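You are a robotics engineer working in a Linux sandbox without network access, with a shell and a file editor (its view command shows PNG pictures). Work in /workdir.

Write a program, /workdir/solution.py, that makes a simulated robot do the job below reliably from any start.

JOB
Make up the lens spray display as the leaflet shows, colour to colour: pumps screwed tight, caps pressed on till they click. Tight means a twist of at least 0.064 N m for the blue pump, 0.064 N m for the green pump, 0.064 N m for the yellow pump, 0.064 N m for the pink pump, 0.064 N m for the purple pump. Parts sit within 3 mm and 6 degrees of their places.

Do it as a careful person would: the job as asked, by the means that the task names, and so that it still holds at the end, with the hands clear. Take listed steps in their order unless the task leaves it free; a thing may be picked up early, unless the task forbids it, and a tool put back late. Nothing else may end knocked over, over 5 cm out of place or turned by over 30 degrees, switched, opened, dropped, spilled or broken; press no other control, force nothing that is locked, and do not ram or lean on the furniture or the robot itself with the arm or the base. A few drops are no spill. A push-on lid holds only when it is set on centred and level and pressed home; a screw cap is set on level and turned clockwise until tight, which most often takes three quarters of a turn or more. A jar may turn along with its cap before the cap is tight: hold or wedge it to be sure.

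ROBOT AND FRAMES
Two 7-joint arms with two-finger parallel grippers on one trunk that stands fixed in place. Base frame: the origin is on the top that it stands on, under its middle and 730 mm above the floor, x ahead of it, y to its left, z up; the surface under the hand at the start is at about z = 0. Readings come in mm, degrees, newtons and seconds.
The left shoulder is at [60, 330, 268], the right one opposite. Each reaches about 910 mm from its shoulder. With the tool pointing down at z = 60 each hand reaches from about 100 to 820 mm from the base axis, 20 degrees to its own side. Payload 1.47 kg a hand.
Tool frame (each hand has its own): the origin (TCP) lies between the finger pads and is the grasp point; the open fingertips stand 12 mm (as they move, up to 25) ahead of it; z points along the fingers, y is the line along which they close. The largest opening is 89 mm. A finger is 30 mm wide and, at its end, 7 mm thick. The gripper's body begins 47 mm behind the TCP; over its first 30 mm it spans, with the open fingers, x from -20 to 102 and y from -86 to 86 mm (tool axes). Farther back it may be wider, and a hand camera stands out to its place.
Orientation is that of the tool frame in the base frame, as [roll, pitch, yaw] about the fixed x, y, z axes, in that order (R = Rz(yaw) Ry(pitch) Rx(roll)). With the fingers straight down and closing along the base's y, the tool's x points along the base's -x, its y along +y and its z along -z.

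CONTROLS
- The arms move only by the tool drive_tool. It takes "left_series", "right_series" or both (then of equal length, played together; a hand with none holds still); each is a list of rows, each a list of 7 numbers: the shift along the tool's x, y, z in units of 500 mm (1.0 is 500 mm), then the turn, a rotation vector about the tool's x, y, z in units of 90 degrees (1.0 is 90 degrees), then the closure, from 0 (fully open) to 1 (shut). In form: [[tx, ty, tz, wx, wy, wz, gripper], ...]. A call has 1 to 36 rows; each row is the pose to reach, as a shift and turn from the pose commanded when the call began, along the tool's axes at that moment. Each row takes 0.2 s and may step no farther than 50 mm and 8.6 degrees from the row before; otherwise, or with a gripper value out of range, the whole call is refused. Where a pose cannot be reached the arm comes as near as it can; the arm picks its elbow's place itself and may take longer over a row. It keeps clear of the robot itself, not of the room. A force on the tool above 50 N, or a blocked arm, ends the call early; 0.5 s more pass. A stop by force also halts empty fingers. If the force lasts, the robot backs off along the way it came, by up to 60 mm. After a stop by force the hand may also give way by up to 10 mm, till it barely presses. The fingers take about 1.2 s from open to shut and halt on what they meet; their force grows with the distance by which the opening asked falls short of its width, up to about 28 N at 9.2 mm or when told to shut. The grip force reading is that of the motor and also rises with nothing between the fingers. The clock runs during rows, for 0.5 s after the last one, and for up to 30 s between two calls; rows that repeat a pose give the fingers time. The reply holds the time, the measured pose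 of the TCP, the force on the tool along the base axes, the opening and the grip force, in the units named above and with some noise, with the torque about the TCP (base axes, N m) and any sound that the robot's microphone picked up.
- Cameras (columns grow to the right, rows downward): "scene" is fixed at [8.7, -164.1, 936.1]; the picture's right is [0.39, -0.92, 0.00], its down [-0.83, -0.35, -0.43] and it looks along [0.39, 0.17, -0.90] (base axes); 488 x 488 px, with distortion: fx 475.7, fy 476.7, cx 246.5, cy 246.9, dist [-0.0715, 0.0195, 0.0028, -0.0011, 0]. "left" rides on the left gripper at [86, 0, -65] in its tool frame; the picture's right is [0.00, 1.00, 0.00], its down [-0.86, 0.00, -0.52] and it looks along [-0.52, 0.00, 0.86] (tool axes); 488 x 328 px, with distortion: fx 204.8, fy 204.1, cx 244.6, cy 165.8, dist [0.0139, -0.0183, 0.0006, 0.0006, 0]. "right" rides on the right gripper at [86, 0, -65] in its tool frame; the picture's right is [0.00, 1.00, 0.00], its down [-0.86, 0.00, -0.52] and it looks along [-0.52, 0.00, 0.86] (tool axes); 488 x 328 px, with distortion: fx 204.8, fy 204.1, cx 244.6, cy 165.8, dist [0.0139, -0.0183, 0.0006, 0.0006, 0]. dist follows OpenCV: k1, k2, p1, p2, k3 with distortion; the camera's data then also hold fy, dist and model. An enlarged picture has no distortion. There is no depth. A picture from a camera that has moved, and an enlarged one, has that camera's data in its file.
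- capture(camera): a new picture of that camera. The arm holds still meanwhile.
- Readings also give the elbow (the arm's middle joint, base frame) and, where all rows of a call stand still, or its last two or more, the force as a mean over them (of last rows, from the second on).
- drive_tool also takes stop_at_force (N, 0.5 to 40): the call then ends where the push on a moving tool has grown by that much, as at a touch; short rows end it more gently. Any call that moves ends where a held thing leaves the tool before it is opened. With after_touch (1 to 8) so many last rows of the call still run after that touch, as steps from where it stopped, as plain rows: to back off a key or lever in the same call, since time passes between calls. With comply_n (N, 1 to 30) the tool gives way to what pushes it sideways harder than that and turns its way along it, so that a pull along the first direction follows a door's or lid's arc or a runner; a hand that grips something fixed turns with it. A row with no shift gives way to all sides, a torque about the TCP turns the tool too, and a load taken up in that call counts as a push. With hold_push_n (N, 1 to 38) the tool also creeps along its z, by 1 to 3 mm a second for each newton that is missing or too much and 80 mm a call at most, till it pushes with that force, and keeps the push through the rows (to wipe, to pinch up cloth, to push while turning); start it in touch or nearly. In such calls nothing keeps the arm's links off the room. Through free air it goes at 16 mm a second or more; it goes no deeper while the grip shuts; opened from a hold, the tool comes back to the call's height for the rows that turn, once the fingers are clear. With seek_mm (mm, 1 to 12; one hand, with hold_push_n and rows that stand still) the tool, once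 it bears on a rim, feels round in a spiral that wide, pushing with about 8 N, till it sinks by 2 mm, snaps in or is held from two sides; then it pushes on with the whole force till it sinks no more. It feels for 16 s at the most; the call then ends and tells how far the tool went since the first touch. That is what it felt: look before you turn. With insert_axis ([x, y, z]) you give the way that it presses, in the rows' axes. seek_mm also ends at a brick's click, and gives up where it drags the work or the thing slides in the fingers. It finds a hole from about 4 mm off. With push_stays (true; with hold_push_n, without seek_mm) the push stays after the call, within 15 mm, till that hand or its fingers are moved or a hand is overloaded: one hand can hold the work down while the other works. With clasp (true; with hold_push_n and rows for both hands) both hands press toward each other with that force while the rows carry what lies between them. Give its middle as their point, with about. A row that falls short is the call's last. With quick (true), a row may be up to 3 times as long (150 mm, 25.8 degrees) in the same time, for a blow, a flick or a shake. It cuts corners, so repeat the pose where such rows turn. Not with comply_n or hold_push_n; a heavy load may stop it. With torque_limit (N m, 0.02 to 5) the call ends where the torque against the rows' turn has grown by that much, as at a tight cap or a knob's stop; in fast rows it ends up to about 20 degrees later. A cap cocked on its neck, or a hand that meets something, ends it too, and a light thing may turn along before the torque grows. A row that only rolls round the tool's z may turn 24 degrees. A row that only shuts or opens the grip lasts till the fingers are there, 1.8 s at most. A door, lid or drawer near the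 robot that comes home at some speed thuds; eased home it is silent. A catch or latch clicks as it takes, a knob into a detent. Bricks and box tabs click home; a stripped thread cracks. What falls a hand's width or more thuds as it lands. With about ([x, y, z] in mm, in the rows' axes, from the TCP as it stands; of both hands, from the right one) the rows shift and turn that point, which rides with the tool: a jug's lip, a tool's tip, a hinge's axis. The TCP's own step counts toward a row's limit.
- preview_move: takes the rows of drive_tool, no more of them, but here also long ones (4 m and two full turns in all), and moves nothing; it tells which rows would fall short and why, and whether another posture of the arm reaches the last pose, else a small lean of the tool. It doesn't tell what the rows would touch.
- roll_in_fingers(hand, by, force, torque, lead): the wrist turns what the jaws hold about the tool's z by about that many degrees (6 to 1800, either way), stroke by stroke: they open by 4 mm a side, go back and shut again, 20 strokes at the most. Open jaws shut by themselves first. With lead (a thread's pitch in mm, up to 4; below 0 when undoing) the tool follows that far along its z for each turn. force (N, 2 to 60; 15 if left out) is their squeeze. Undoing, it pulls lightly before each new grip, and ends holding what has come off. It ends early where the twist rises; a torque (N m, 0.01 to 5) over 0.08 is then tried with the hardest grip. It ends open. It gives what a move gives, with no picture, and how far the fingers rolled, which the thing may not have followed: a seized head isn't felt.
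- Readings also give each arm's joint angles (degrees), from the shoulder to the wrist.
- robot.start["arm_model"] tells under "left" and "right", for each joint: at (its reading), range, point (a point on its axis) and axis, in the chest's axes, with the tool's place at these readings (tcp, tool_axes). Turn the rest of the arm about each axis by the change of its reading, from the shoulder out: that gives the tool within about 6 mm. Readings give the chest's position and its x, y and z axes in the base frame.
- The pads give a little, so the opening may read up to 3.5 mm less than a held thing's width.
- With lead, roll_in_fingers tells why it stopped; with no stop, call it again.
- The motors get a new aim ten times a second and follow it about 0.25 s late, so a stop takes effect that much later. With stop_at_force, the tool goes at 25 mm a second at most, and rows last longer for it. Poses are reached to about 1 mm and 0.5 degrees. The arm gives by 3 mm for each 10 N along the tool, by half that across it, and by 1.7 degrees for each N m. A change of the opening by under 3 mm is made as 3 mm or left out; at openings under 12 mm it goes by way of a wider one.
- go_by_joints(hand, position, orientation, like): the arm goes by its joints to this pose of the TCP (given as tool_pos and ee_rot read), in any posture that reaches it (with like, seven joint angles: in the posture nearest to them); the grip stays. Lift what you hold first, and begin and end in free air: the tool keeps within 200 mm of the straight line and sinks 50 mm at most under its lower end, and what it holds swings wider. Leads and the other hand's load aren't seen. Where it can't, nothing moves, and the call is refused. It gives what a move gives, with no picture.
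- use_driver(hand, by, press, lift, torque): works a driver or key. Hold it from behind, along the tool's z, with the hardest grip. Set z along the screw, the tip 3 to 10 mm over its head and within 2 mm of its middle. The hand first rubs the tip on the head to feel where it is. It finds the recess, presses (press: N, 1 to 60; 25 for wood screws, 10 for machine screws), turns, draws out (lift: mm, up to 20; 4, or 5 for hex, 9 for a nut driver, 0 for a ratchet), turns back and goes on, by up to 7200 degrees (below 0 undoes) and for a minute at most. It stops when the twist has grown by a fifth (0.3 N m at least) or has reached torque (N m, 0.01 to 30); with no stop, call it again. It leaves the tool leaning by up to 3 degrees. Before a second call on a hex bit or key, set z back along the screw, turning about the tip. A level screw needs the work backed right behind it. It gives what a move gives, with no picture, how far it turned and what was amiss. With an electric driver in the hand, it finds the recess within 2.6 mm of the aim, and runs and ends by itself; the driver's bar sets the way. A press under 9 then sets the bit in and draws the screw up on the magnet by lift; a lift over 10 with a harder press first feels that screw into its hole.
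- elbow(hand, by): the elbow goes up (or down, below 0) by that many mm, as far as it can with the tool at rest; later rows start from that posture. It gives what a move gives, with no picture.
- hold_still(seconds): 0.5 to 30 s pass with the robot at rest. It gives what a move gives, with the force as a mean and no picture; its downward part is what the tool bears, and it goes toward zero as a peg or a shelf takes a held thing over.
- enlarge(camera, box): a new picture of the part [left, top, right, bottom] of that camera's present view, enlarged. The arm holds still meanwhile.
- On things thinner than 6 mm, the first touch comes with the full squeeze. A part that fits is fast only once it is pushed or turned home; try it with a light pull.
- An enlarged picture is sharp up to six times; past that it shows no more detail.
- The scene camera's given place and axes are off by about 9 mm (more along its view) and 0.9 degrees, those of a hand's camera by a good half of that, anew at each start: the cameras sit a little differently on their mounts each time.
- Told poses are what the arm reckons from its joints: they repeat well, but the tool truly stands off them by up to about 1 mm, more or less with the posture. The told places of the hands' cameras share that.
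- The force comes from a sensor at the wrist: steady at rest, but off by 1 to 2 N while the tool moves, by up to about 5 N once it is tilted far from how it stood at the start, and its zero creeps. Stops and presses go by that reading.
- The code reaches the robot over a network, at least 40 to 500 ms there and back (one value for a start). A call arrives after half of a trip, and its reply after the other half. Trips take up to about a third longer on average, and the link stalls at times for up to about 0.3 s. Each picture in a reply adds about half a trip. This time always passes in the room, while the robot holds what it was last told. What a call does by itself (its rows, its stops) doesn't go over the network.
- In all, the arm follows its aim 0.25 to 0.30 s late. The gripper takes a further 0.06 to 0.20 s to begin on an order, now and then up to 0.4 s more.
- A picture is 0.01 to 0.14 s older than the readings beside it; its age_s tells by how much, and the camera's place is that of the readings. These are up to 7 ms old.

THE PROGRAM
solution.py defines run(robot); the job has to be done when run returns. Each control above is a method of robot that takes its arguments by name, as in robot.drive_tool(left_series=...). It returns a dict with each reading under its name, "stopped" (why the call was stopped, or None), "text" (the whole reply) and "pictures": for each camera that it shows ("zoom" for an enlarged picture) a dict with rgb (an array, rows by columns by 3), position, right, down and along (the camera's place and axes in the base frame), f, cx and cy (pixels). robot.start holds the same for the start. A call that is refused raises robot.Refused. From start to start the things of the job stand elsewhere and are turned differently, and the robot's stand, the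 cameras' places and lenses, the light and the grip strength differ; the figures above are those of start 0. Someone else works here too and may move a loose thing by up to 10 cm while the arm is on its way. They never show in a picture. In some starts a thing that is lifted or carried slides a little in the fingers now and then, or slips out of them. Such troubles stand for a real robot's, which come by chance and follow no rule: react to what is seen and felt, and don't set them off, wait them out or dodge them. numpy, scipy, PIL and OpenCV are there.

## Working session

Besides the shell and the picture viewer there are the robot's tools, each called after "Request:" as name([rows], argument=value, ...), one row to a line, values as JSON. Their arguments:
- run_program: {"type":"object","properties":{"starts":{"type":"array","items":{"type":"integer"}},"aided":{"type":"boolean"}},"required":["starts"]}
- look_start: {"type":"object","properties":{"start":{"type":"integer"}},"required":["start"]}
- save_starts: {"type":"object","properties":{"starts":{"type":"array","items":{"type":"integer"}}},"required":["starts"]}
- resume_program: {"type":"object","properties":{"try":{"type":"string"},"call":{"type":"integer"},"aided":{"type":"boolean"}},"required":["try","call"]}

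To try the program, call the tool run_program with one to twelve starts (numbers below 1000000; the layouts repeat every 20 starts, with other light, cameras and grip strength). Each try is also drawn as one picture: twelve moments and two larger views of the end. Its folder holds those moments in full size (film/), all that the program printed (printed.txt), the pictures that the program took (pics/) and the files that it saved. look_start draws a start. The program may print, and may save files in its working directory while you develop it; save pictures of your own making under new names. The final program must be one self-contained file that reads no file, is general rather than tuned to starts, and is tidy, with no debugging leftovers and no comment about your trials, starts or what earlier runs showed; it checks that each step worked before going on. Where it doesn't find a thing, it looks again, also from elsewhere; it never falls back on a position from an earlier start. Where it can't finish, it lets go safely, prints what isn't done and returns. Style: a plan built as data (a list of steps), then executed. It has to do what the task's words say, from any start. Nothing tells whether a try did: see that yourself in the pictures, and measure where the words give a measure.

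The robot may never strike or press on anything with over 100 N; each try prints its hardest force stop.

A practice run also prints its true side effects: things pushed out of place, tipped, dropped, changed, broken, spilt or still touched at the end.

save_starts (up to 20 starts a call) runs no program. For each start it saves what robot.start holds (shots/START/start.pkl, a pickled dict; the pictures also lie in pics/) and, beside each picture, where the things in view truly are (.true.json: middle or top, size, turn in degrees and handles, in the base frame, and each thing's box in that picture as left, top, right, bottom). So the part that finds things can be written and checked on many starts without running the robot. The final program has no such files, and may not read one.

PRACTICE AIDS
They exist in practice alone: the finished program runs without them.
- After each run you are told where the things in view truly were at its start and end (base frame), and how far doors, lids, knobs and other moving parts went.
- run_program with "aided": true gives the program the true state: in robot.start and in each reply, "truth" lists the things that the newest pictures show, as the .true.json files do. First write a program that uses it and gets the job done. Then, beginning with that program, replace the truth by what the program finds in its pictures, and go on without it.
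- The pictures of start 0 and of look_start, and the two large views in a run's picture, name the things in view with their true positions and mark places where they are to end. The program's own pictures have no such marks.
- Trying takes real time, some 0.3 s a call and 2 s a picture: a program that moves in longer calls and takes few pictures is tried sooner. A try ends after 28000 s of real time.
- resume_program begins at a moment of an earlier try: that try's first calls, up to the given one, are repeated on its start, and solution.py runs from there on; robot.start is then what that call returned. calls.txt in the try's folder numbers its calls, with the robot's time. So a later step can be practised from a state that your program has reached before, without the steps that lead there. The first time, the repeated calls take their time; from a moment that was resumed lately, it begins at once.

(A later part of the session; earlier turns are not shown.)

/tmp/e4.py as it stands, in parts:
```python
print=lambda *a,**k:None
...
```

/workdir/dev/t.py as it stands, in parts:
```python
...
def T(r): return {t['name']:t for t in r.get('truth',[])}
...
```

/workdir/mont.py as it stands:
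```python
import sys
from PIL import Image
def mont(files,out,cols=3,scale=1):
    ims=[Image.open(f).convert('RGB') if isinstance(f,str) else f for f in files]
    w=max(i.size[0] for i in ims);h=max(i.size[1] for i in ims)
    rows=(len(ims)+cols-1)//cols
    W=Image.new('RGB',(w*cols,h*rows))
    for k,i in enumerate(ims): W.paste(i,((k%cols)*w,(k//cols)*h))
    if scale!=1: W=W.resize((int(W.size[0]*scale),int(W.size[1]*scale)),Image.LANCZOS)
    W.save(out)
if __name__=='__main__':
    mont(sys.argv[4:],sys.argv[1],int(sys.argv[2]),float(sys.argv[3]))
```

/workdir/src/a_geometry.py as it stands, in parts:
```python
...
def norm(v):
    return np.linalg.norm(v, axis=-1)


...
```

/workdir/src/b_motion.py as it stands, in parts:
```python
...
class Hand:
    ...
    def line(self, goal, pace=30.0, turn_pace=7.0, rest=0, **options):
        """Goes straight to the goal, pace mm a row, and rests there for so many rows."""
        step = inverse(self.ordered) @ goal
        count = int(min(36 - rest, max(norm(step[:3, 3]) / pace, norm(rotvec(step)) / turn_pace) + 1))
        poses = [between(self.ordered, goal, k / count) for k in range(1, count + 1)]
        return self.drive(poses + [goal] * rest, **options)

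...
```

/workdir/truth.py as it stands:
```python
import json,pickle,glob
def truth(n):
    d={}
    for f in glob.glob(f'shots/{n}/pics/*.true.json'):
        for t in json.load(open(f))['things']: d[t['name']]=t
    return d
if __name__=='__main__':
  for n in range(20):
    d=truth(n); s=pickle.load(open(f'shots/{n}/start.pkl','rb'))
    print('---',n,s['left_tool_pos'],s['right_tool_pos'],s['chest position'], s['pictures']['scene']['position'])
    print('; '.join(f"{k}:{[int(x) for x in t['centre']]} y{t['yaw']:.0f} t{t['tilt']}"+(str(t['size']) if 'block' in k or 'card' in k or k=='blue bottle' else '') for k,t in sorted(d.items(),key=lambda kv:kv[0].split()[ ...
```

```bash
cd /workdir; python3 - <<'E'
import pickle
L=pickle.load(open('runs/022_start20/log.pkl','rb'))
for n,k,r in L[:6]:
    print(n,k if n!='drive_tool' else '',list(r.keys()))
    for c,P in r.get('pictures',{}).items(): print('  ',c,{a:(b.shape if a=='rgb' else b) for a,b in P.items()})
print(L[0][2]['truth'])
print(L[2][2]['text'])
E
```

```text
start {} ['stopped', 'text', 't', 'left_tool_pos', 'left_ee_rot', 'left_contact_force', 'left_moment', 'left_gripper_width', 'left_gripper_force', 'left_joint angles', 'left_elbow', 'right_tool_pos', 'right_ee_rot', 'right_contact_force', 'right_moment', 'right_gripper_width', 'right_gripper_force', 'right_joint angles', 'right_elbow', 'chest position', 'chest axes', 'truth', 'pictures', 'arm_model']
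   scene {'position': array([ -28.7, -452.9,  805.1]), 'right': array([ 0.7553, -0.6554,  0.    ]), 'down': array([-0.4987, -0.5747, -0.6489]), 'along': array([ 0.4253,  0.4901, -0.7609]), 'f': 459.1, 'cx': 246.5, 'cy': 246.9, 'fy': 460.0, 'dist': array([-0.0715,  0.0195,  0.0028, -0.0011,  0.    ]), 'model': 'radial', 'age_s': 0.061, 'rgb': (488, 488, 3)}
   right {'position': array([ 357. , -326.7,  319. ]), 'right': array([1.0e-04, 1.0e+00, 1.1e-03]), 'down': array([ 8.565e-01, -7.000e-04,  5.162e-01]), 'along': array([ 0.5162,  0.0009, -0.8565]), 'f': 204.8, 'cx': 244.6, 'cy': 165.8, 'fy': 204.1, 'dist': array([ 0.0139, -0.0183,  0.0006,  0.0006,  0.    ]), 'model': 'radial', 'age_s': 0.033, 'rgb': (328, 488, 3)}
   left {'position': array([302.5,  44.4, 363.9]), 'right': array([-5.e-04,  1.e+00,  5.e-04]), 'down': array([8.565e-01, 1.000e-04, 5.160e-01]), 'along': array([ 5.160e-01,  6.000e-04, -8.565e-01]), 'f': 204.8, 'cx': 244.6, 'cy': 165.8, 'fy': 204.1, 'dist': array([ 0.0139, -0.0183,  0.0006,  0.0006,  0.    ]), 'model': 'radial', 'age_s': 0.049, 'rgb': (328, 488, 3)}
go_by_joints {'hand': 'right', 'position': [330.0000000000001, -326.5936647893004, 321.05375277485064], 'orientation': [-180.0, -9.99999999999999, -90.00000000000006], 'like': [38.30812348148704, -43.640534385328955, -19.02484968388157, 135.48488153486787, -22.076922424459084, 90.90148011414142, 115.29005973047603]} ['stopped', 'text', 't', 'left_tool_pos', 'left_ee_rot', 'left_contact_force', 'left_moment', 'left_gripper_width', 'left_gripper_force', 'left_joint angles', 'left_elbow', 'right_tool_pos', 'right_ee_rot', 'right_contact_force', 'right_moment', 'right_gripper_width', 'right_gripper_force', 'right_joint angles', 'right_elbow', 'chest position', 'chest axes', 'truth', 'pictures']
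capture {'camera': 'right'} ['stopped', 'text', 'taken', 'truth', 'pictures']
   right {'position': array([ 331. , -401.1,  399.1]), 'right': array([-1.0e+00,  2.0e-04,  6.5e-03]), 'down': array([0.0025, 0.9324, 0.3614]), 'along': array([-0.006 ,  0.3614, -0.9324]), 'f': 204.8, 'cx': 244.6, 'cy': 165.8, 'fy': 204.1, 'dist': array([ 0.0139, -0.0183,  0.0006,  0.0006,  0.    ]), 'model': 'radial', 'age_s': 0.027, 'rgb': (328, 488, 3)}
enlarge {'camera': 'right', 'box': [0, 0, 298, 200]} ['stopped', 'text', '1.52 times; it has an f, cx and cy of its own', 'truth', 'pictures']
   zoom {'position': array([ 331. , -401.1,  399. ]), 'right': array([-1.0e+00, -1.0e-04,  6.6e-03]), 'down': array([0.0023, 0.9324, 0.3613]), 'along': array([-0.0062,  0.3613, -0.9324]), 'f': 310.4, 'cx': 405.2, 'cy': 274.5, 'age_s': 0.018, 'rgb': (327, 488, 3)}
enlarge {'camera': 'right', 'box': [190, 0, 488, 200]} ['stopped', 'text', '1.53 times; it has an f, cx and cy of its own', 'truth', 'pictures']
   zoom {'position': array([ 331. , -401.1,  399. ]), 'right': array([-1.0e+00, -1.0e-04,  6.5e-03]), 'down': array([0.0022, 0.9324, 0.3614]), 'along': array([-0.0062,  0.3614, -0.9324]), 'f': 312.9, 'cx': 85.6, 'cy': 274.2, 'age_s': 0.026, 'rgb': (327, 488, 3)}
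go_by_joints {'hand': 'left', 'position': [533.5010695394968, 115.66443162269147, 327.51688241938746], 'orientation': [-179.99999999999974, -21.999999999999126, 165.00000000000003], 'like': [7.304507487808843, 35.37867111381675, 28.703189707219074, 53.00441666507288, -10.049529548189012, 116.07295148944633, -163.40476429766335]} ['stopped', 'text', 't', 'left_tool_pos', 'left_ee_rot', 'left_contact_force', 'left_moment', 'left_gripper_width', 'left_gripper_force', 'left_joint angles', 'left_elbow', 'right_tool_pos', 'right_ee_rot', 'right_contact_force', 'right_moment', 'right_gripper_width', 'right_gripper_force', 'right_joint angles', 'right_elbow', 'chest position', 'chest axes', 'truth', 'pictures']
[{'name': 'counter block', 'centre': [361.0, -54.0, 14.0], 'size': [260.0, 80.0, 28.0], 'yaw': -88.0, 'tilt': 0, 'foot_top_z': [0.0, 28.0]}, {'name': 'blue bottle', 'centre': [372.0, 178.0, 39.0], 'size': [28.0, 28.0, 77.0], 'yaw': -83.0, 'tilt': 0, 'foot_top_z': [0.0, 77.0]}, {'name': 'green bottle', 'centre': [171.0, 120.0, 39.0], 'size': [28.0, 28.0, 77.0], 'yaw': 62.0, 'tilt': 0, 'foot_top_z': [0.0, 77.0]}, {'name': 'yellow bottle', 'centre': [462.0, 232.0, 39.0], 'size': [28.0, 28.0, 77.0], 'yaw': -27.0, 'tilt': 0, 'foot_top_z': [0.0, 77.0]}, {'name': 'pink bottle', 'centre': [229.0, 27.0, 39.0], 'size': [28.0, 28.0, 77.0], 'yaw': -25.0, 'tilt': 0, 'foot_top_z': [0.0, 77.0]}, {'name': 'purple bottle', 'centre': [105.0, 187.0, 39.0], 'size': [28.0, 28.0, 77.0], 'yaw': -146.0, 'tilt': 0, 'foot_top_z': [0.0, 77.0]}, {'name': 'header card', 'centre': [407.0, -317.0, 83.0], 'size': [200.0, 3.0, 160.0], 'yaw': -1.0, 'tilt': 2, 'foot_top_z': [3.0, 163.0]}, {'name': 'blue pump', 'centre': [481.0, 130.0, 12.0], 'size': [23.0, 23.0, 82.0], 'yaw': -123.0, 'tilt': 90, 'foot_top_z':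 [0.0, 23.0]}, {'name': 'blue cap', 'centre': [254.0, -48.0, 12.0], 'size': [20.0, 20.0, 24.0], 'yaw': 97.0, 'tilt': 0, 'foot_top_z': [0.0, 24.0]}, {'name': 'green pump', 'centre': [547.0, -130.0, 49.0], 'size': [23.0, 23.0, 82.0], 'yaw': 108.0, 'tilt': 3, 'foot_top_z': [7.0, 91.0]}, {'name': 'green cap', 'centre': [578.0, 180.0, 12.0], 'size': [20.0, 20.0, 24.0], 'yaw': 113.0, 'tilt': 0, 'foot_top_z': [0.0, 24.0]}, {'name': 'yellow pump', 'centre': [213.0, -240.0, 12.0], 'size': [23.0, 23.0, 82.0], 'yaw': -111.0, 'tilt': 90, 'foot_top_z': [0.0, 23.0]}, {'name': 'yellow cap', 'centre': [285.0, 40.0, 12.0], 'size': [20.0, 20.0, 24.0], 'yaw': -141.0, 'tilt': 0, 'foot_top_z': [0.0, 24.0]}, {'name': 'pink pump', 'centre': [434.0, -121.0, 12.0], 'size': [23.0, 23.0, 82.0], 'yaw': 89.0, 'tilt': 90, 'foot_top_z': [0.0, 23.0]}, {'name': 'pink cap', 'centre': [379.0, -224.0, 12.0], 'size': [20.0, 20.0, 24.0], 'yaw': 127.0, 'tilt': 0, 'foot_top_z': [0.0, 24.0]}, {'name': 'purple pump', 'centre': [273.0, -226.0, 12.0], 'size': [23.0, 23.0, 82.0], 'yaw': -86.0, 'tilt': 90, 'foot_top_z': [0.0, 23.0]}]
taken
```

```bash
cd /workdir; python3 mont.py pics/a.png 3 1.3 runs/022_start20/pics/{003_right,004_zoom,005_zoom,007_left,008_zoom,009_zoom,013_left,014_zoom,015_zoom,018_left,019_zoom,020_zoom}.png; python3 mont.py pics/b.png 3 1.3 runs/022_start20/pics/{028_left,029_zoom,030_zoom,034_right,035_zoom,036_zoom,044_right,045_zoom,046_zoom,048_right,049_zoom,050_zoom}.png
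```

```text
(no output)
```

View /workdir/pics/a.png

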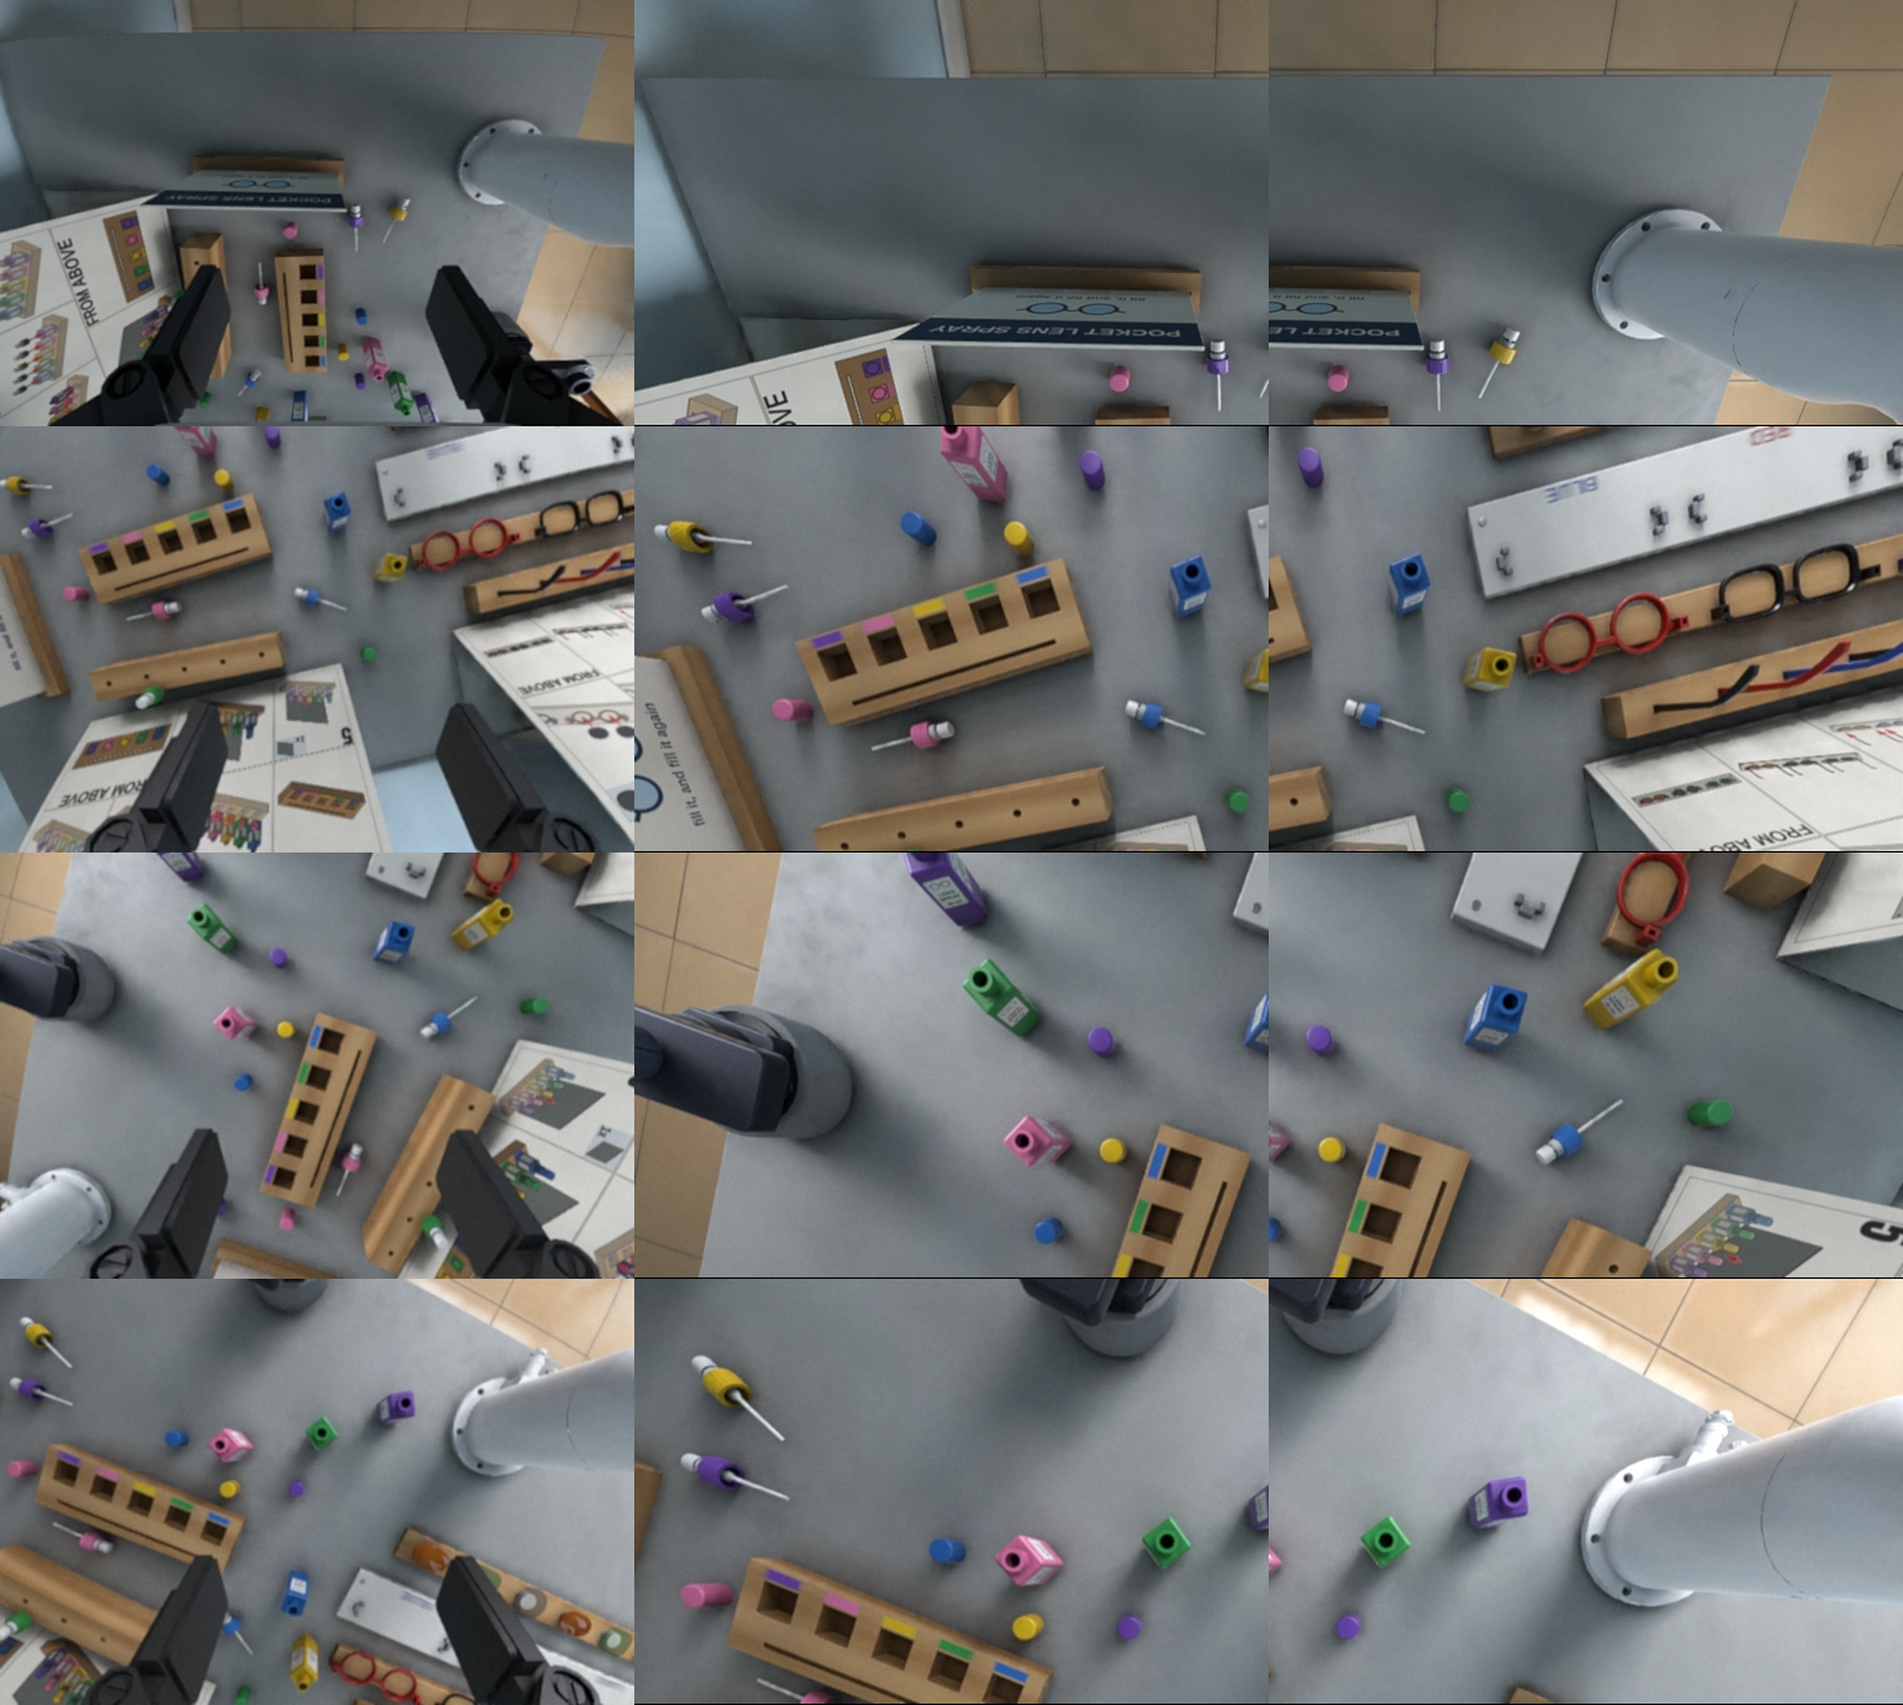

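View /workdir/pics/b.png

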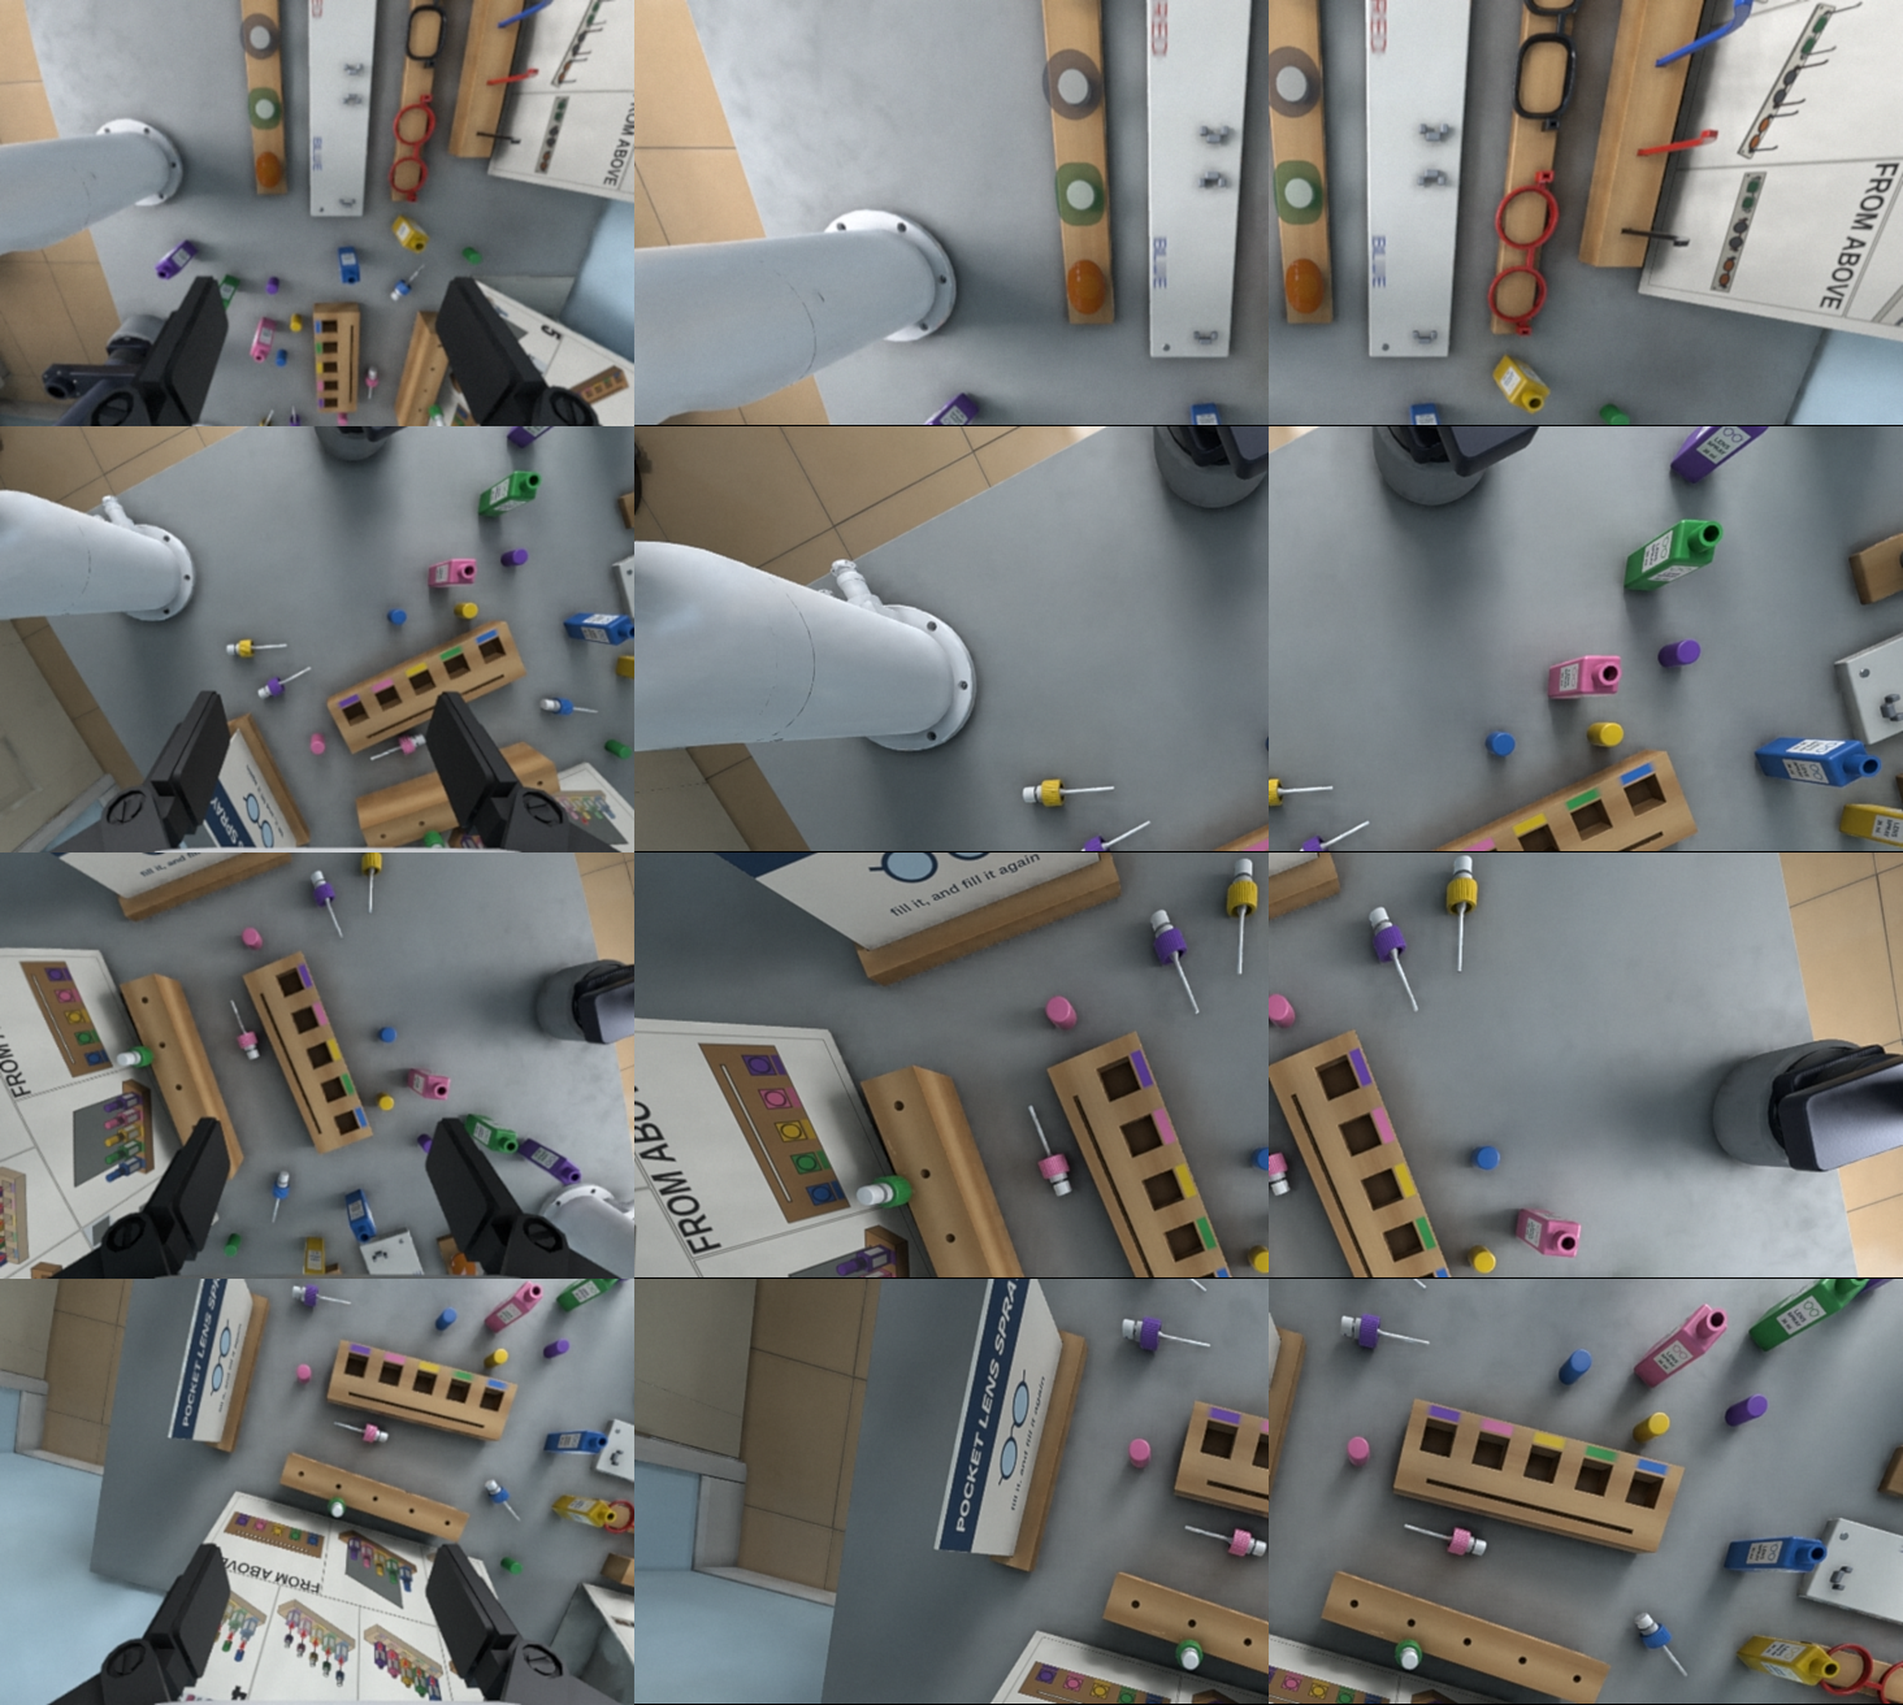

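```bash
cd /workdir; cat > dev/data.py <<'E'
import pickle,glob,numpy as np
DIRS={int(d.split('start')[1]):d for d in sorted(glob.glob('/workdir/runs/02[234]_start*')) if not d.endswith('31')}
def load(n): return pickle.load(open(DIRS[n]+'/log.pkl','rb'))
def alltruth(L):
    t={}
    for n,k,r in L:
        for x in r.get('truth',[]): t[x['name']]=x
    return t
E
python3 - <<'E'
import sys;sys.path[:0]=['dev','.']
from data import *;from mont import mont;from PIL import Image
ims=[]
for n in sorted(DIRS):
    L=load(n);c=[r for a,k,r in L if a=='capture']
    ims.append(Image.fromarray(list(c[-1]['pictures'].values())[0]['rgb']))
    t=alltruth(L);print(n,{k:(v['centre'],v['size'],v['yaw'],v['tilt']) for k,v in t.items() if k.split()[0] not in('blue','green','yellow','pink','purple','counter','header')} if n<22 else '')
mont(ims,'pics/a.png',4,1)
E
```

```text
20 {}
21 {}
22 
23 
24 
25 
26 
27 
28 
29 
30 
32 
33 
34 
35 
36 
37 
38 
39 
```

View /workdir/pics/a.png

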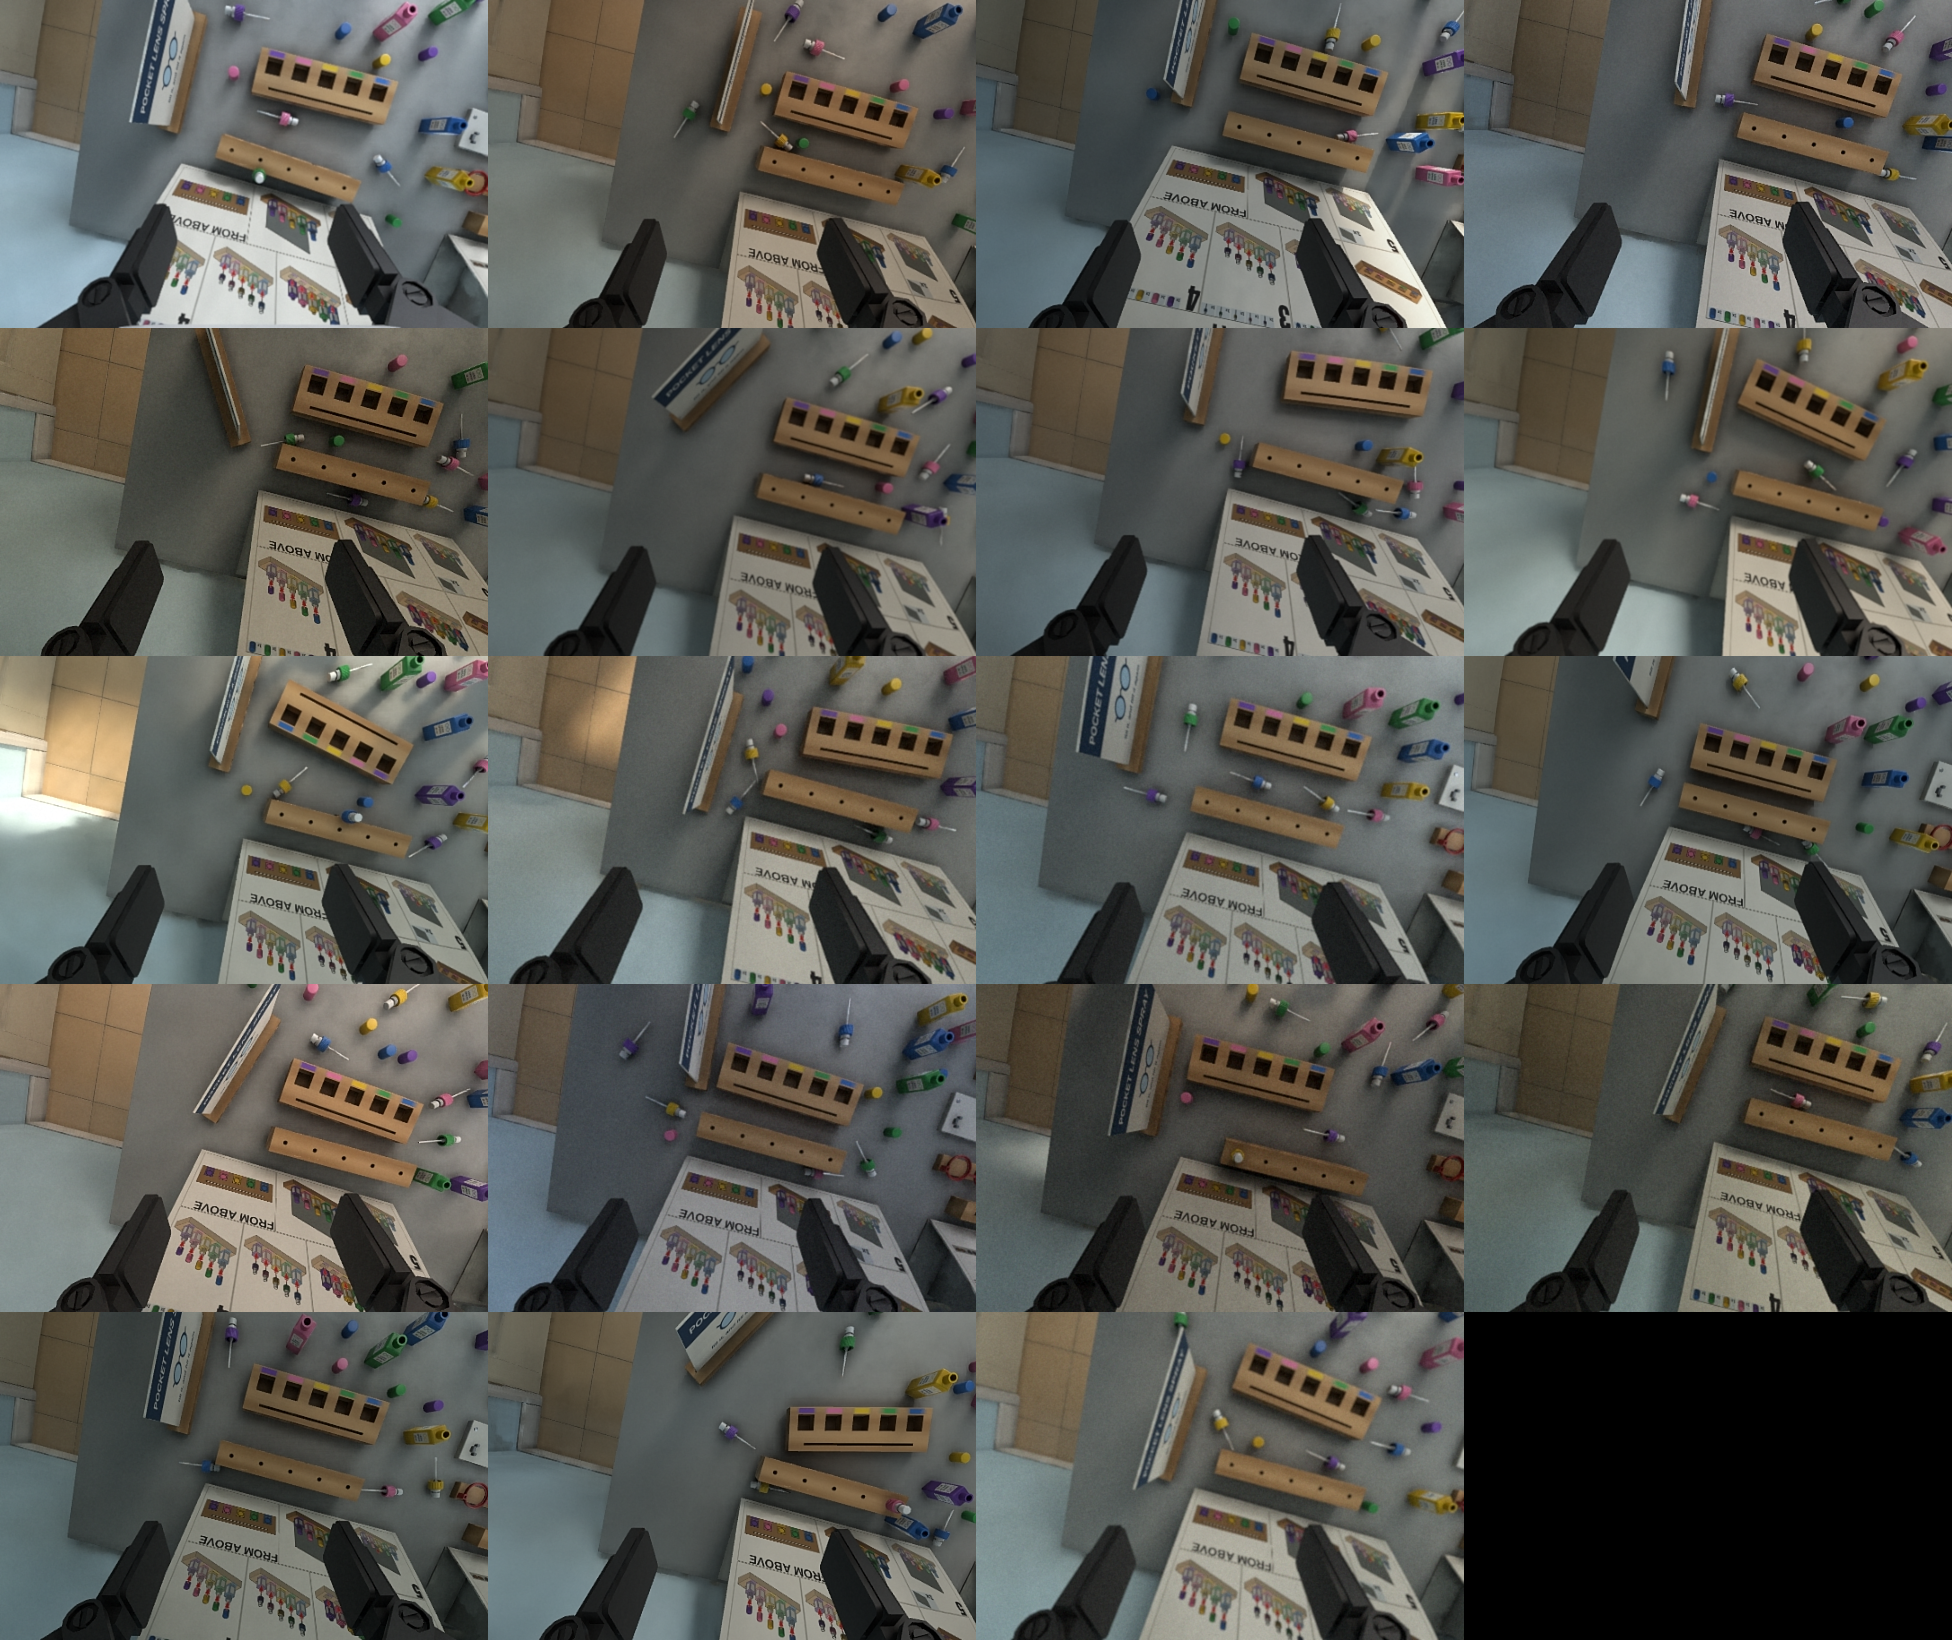

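```bash
cd /workdir; python3 - <<'E'
from truth import truth
import json,glob
names=set()
for n in range(20):
    d=truth(n);names|=set(d)
    print(n,{k:(v['centre'],v['size'],v['yaw'],v['tilt']) for k,v in d.items() if k.split()[0] not in('blue','green','yellow','pink','purple','counter','header')})
print(json.load(open(glob.glob('shots/0/pics/*.true.json')[0])).keys())
E
cat > /tmp/c.py <<'E'
import sys;sys.path[:0]=['dev','.']
from data import *;from rect import proj
import cv2
np.set_printoptions(precision=2,suppress=True,linewidth=200)
pts=[]
for n in sorted(DIRS):
    L=load(n);row=[]
    for a,k,r in L:
        if a!='capture' or k['camera']=='scene':continue
        im=list(r['pictures'].values())[0]['rgb'][:200].astype(float)+1
        l=np.log(im);rg=l[...,0]-l[...,1];bg=l[...,2]-l[...,1]
        m=(abs(rg)<.25)&(abs(bg)<.2)&(im[...,1]>40)
        row.append(f"{k['camera'][0]} {np.median(rg[m]):.2f} {np.median(bg[m]):.2f} {np.median(im[...,1][m]):.0f}")
    print(n,' | '.join(row))
E
python3 /tmp/c.py
```

```text
0 {}
1 {}
2 {}
3 {'card holder': ([336.0, -231.0, 10.0], [220.0, 40.0, 20.0], 5.0, 0), 'pump holder': ([455.0, 20.0, 28.0], [270.0, 44.0, 56.0], -90.0, 0), 'leaflet': ([624.0, 80.0, 133.0], [420.0, 193.0, 265.0], -90.0, 0)}
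4 {}
5 {}
6 {}
7 {}
8 {}
9 {'card holder': ([426.0, -217.0, 10.0], [220.0, 40.0, 20.0], -3.0, 0)}
10 {}
11 {}
12 {}
13 {}
14 {}
15 {}
16 {}
17 {}
18 {}
19 {}
dict_keys(['time_s', 'things'])
20 r -0.09 0.03 87 | l -0.03 0.02 111 | l -0.05 0.03 120 | l -0.04 0.03 124 | l -0.03 0.02 152 | r -0.06 0.03 127 | r -0.05 0.02 117 | r -0.06 0.03 118
21 r 0.01 -0.08 88 | l 0.03 -0.07 94 | l 0.03 -0.06 99 | l 0.03 -0.06 112 | l 0.03 -0.06 109 | r 0.05 -0.08 110 | r 0.05 -0.09 96 | r 0.04 -0.09 90
22 r -0.11 0.02 78 | l 0.03 -0.08 104 | l 0.02 -0.06 114 | l 0.01 -0.06 135 | l 0.02 -0.06 159 | r -0.06 0.01 107 | r -0.06 0.00 107 | r -0.05 0.00 78
23 r -0.06 0.01 87 | l -0.01 -0.03 82 | l -0.01 -0.02 94 | l -0.02 -0.01 89 | l -0.01 -0.02 120 | r -0.03 0.01 102 | r -0.03 0.01 98 | r -0.03 0.00 87
24 r -0.03 -0.10 92 | l -0.01 -0.09 91 | l -0.02 -0.08 105 | l -0.02 -0.08 122 | l -0.01 -0.08 124 | r 0.03 -0.12 98 | r 0.03 -0.12 93 | r 0.02 -0.12 80
25 r -0.05 -0.04 88 | l -0.01 -0.05 102 | l -0.01 -0.04 106 | l -0.01 -0.04 108 | l -0.01 -0.04 107 | r -0.01 -0.04 101 | r -0.01 -0.04 87 | r -0.01 -0.04 82
26 r -0.07 0.00 95 | l 0.00 -0.06 97 | l 0.00 -0.05 98 | l 0.00 -0.04 101 | l 0.01 -0.05 117 | r -0.02 -0.02 95 | r -0.02 -0.02 106 | r -0.03 -0.02 86
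27 r -0.05 -0.05 89 | l 0.02 -0.09 93 | l 0.02 -0.08 94 | l 0.01 -0.08 98 | l 0.02 -0.08 115 | r 0.00 -0.07 102 | r -0.01 -0.07 87 | r -0.01 -0.07 92
28 r -0.08 -0.04 114 | l 0.00 -0.09 90 | l 0.01 -0.09 84 | l 0.02 -0.10 126 | l -0.01 -0.08 112 | r -0.02 -0.05 128 | r -0.03 -0.05 118 | r -0.05 -0.05 107
29 r -0.05 -0.03 107 | l 0.03 -0.07 103 | l 0.03 -0.06 108 | l 0.02 -0.05 114 | l 0.02 -0.05 148 | r -0.01 -0.03 118 | r -0.01 -0.04 111 | r -0.02 -0.04 94
30 r -0.07 0.00 96 | l -0.05 0.00 92 | l -0.05 0.01 100 | l -0.05 0.01 123 | l -0.05 0.01 134 | r -0.05 0.00 120 | r -0.05 -0.01 104 | r -0.05 -0.01 98
32 r -0.10 0.00 81 | l -0.06 -0.02 88 | l -0.06 -0.01 93 | l -0.06 0.00 94 | l -0.05 -0.01 125 | r -0.06 0.00 106 | r -0.06 -0.01 103 | r -0.07 -0.01 89
33 r 0.02 -0.06 98 | l -0.03 -0.02 104 | l -0.04 -0.01 101 | l -0.04 -0.01 118 | l -0.04 -0.01 121 | r 0.04 -0.06 124 | r 0.05 -0.07 118 | r 0.04 -0.07 116
34 r -0.06 0.06 88 | l -0.03 0.03 93 | l -0.04 0.04 100 | l -0.04 0.05 119 | l -0.03 0.04 139 | r -0.04 0.06 110 | r -0.03 0.05 111 | r -0.05 0.05 79
35 r -0.02 -0.06 72 | l 0.06 -0.09 89 | l 0.05 -0.08 87 | l 0.06 -0.09 110 | l 0.06 -0.09 117 | r 0.04 -0.08 96 | r 0.05 -0.09 95 | r 0.02 -0.07 75
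36 r -0.07 -0.07 69 | l 0.02 -0.10 83 | l 0.02 -0.09 99 | l 0.02 -0.09 103 | l 0.03 -0.09 122 | r -0.02 -0.08 89 | r -0.02 -0.09 81 | r -0.03 -0.08 76
37 r -0.09 -0.03 79 | l -0.04 -0.01 99 | l -0.05 0.00 104 | l -0.05 0.01 118 | l -0.04 0.00 152 | r -0.06 -0.02 125 | r -0.05 -0.03 104 | r -0.06 -0.03 81
38 r -0.07 -0.01 91 | l -0.04 -0.04 107 | l -0.04 -0.04 113 | l -0.04 -0.03 123 | l -0.02 -0.04 150 | r -0.04 -0.02 116 | r -0.05 -0.02 95 | r -0.05 -0.02 93
39 r -0.06 -0.03 98 | l 0.02 -0.09 102 | l 0.01 -0.08 108 | l 0.01 -0.07 101 | l 0.01 -0.08 120 | r -0.03 -0.03 114 | r -0.02 -0.05 107 | r -0.03 -0.04 105
```

```bash
cd /workdir; cat > /tmp/c.py <<'E'
import sys;sys.path[:0]=['dev','.']
from data import *;from rect import proj
import cv2
H=np.zeros((360,100));C=np.zeros((360,100,3))
for n in sorted(DIRS):
    L=load(n)
    for a,k,r in L:
        if a!='enlarge' or k['box'][1]>0:continue
        im=cv2.GaussianBlur(r['pictures']['zoom']['rgb'].astype(np.float32),(0,0),1)+1
        l=np.log(im);rg=l[...,0]-l[...,1];bg=l[...,2]-l[...,1]
        m=(abs(rg)<.2)&(abs(bg)<.2)&(im[...,1]>40)
        im/=np.exp([np.median(rg[m]),0,np.median(bg[m])]).astype(np.float32)
        hsv=cv2.cvtColor(im,cv2.COLOR_RGB2HSV);g=np.linalg.norm(np.stack(np.gradient(im/im.max(2,keepdims=True),axis=(0,1))),axis=(0,3))
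        m=(hsv[...,2]>30)&(g<.03)
        i=(hsv[...,0][m].astype(int)%360,np.minimum(99,(hsv[...,1][m]*100).astype(int)))
        np.add.at(H,i,1);np.add.at(C,i,im[m])
a=np.clip(np.log10(H+1)/3.5,0,1).T[::-1]*255
a=cv2.applyColorMap(a.astype(np.uint8),cv2.COLORMAP_JET)
b=(C/(H[...,None]+1e-9)).transpose(1,0,2)[::-1,:,::-1].clip(0,255).astype(np.uint8)
im=cv2.resize(np.vstack([a,b]),None,fx=4,fy=4,interpolation=cv2.INTER_NEAREST)
for h in range(0,360,20): cv2.line(im,(h*4,0),(h*4,800),(255,255,255),1);cv2.putText(im,str(h),(h*4+2,12),0,.4,(255,255,255))
for s in range(0,200,20): cv2.line(im,(0,s*4),(1440,s*4),(255,255,255),1)
cv2.imwrite('pics/a.png',im)
E
python3 /tmp/c.py
```

```text
(no output)
```

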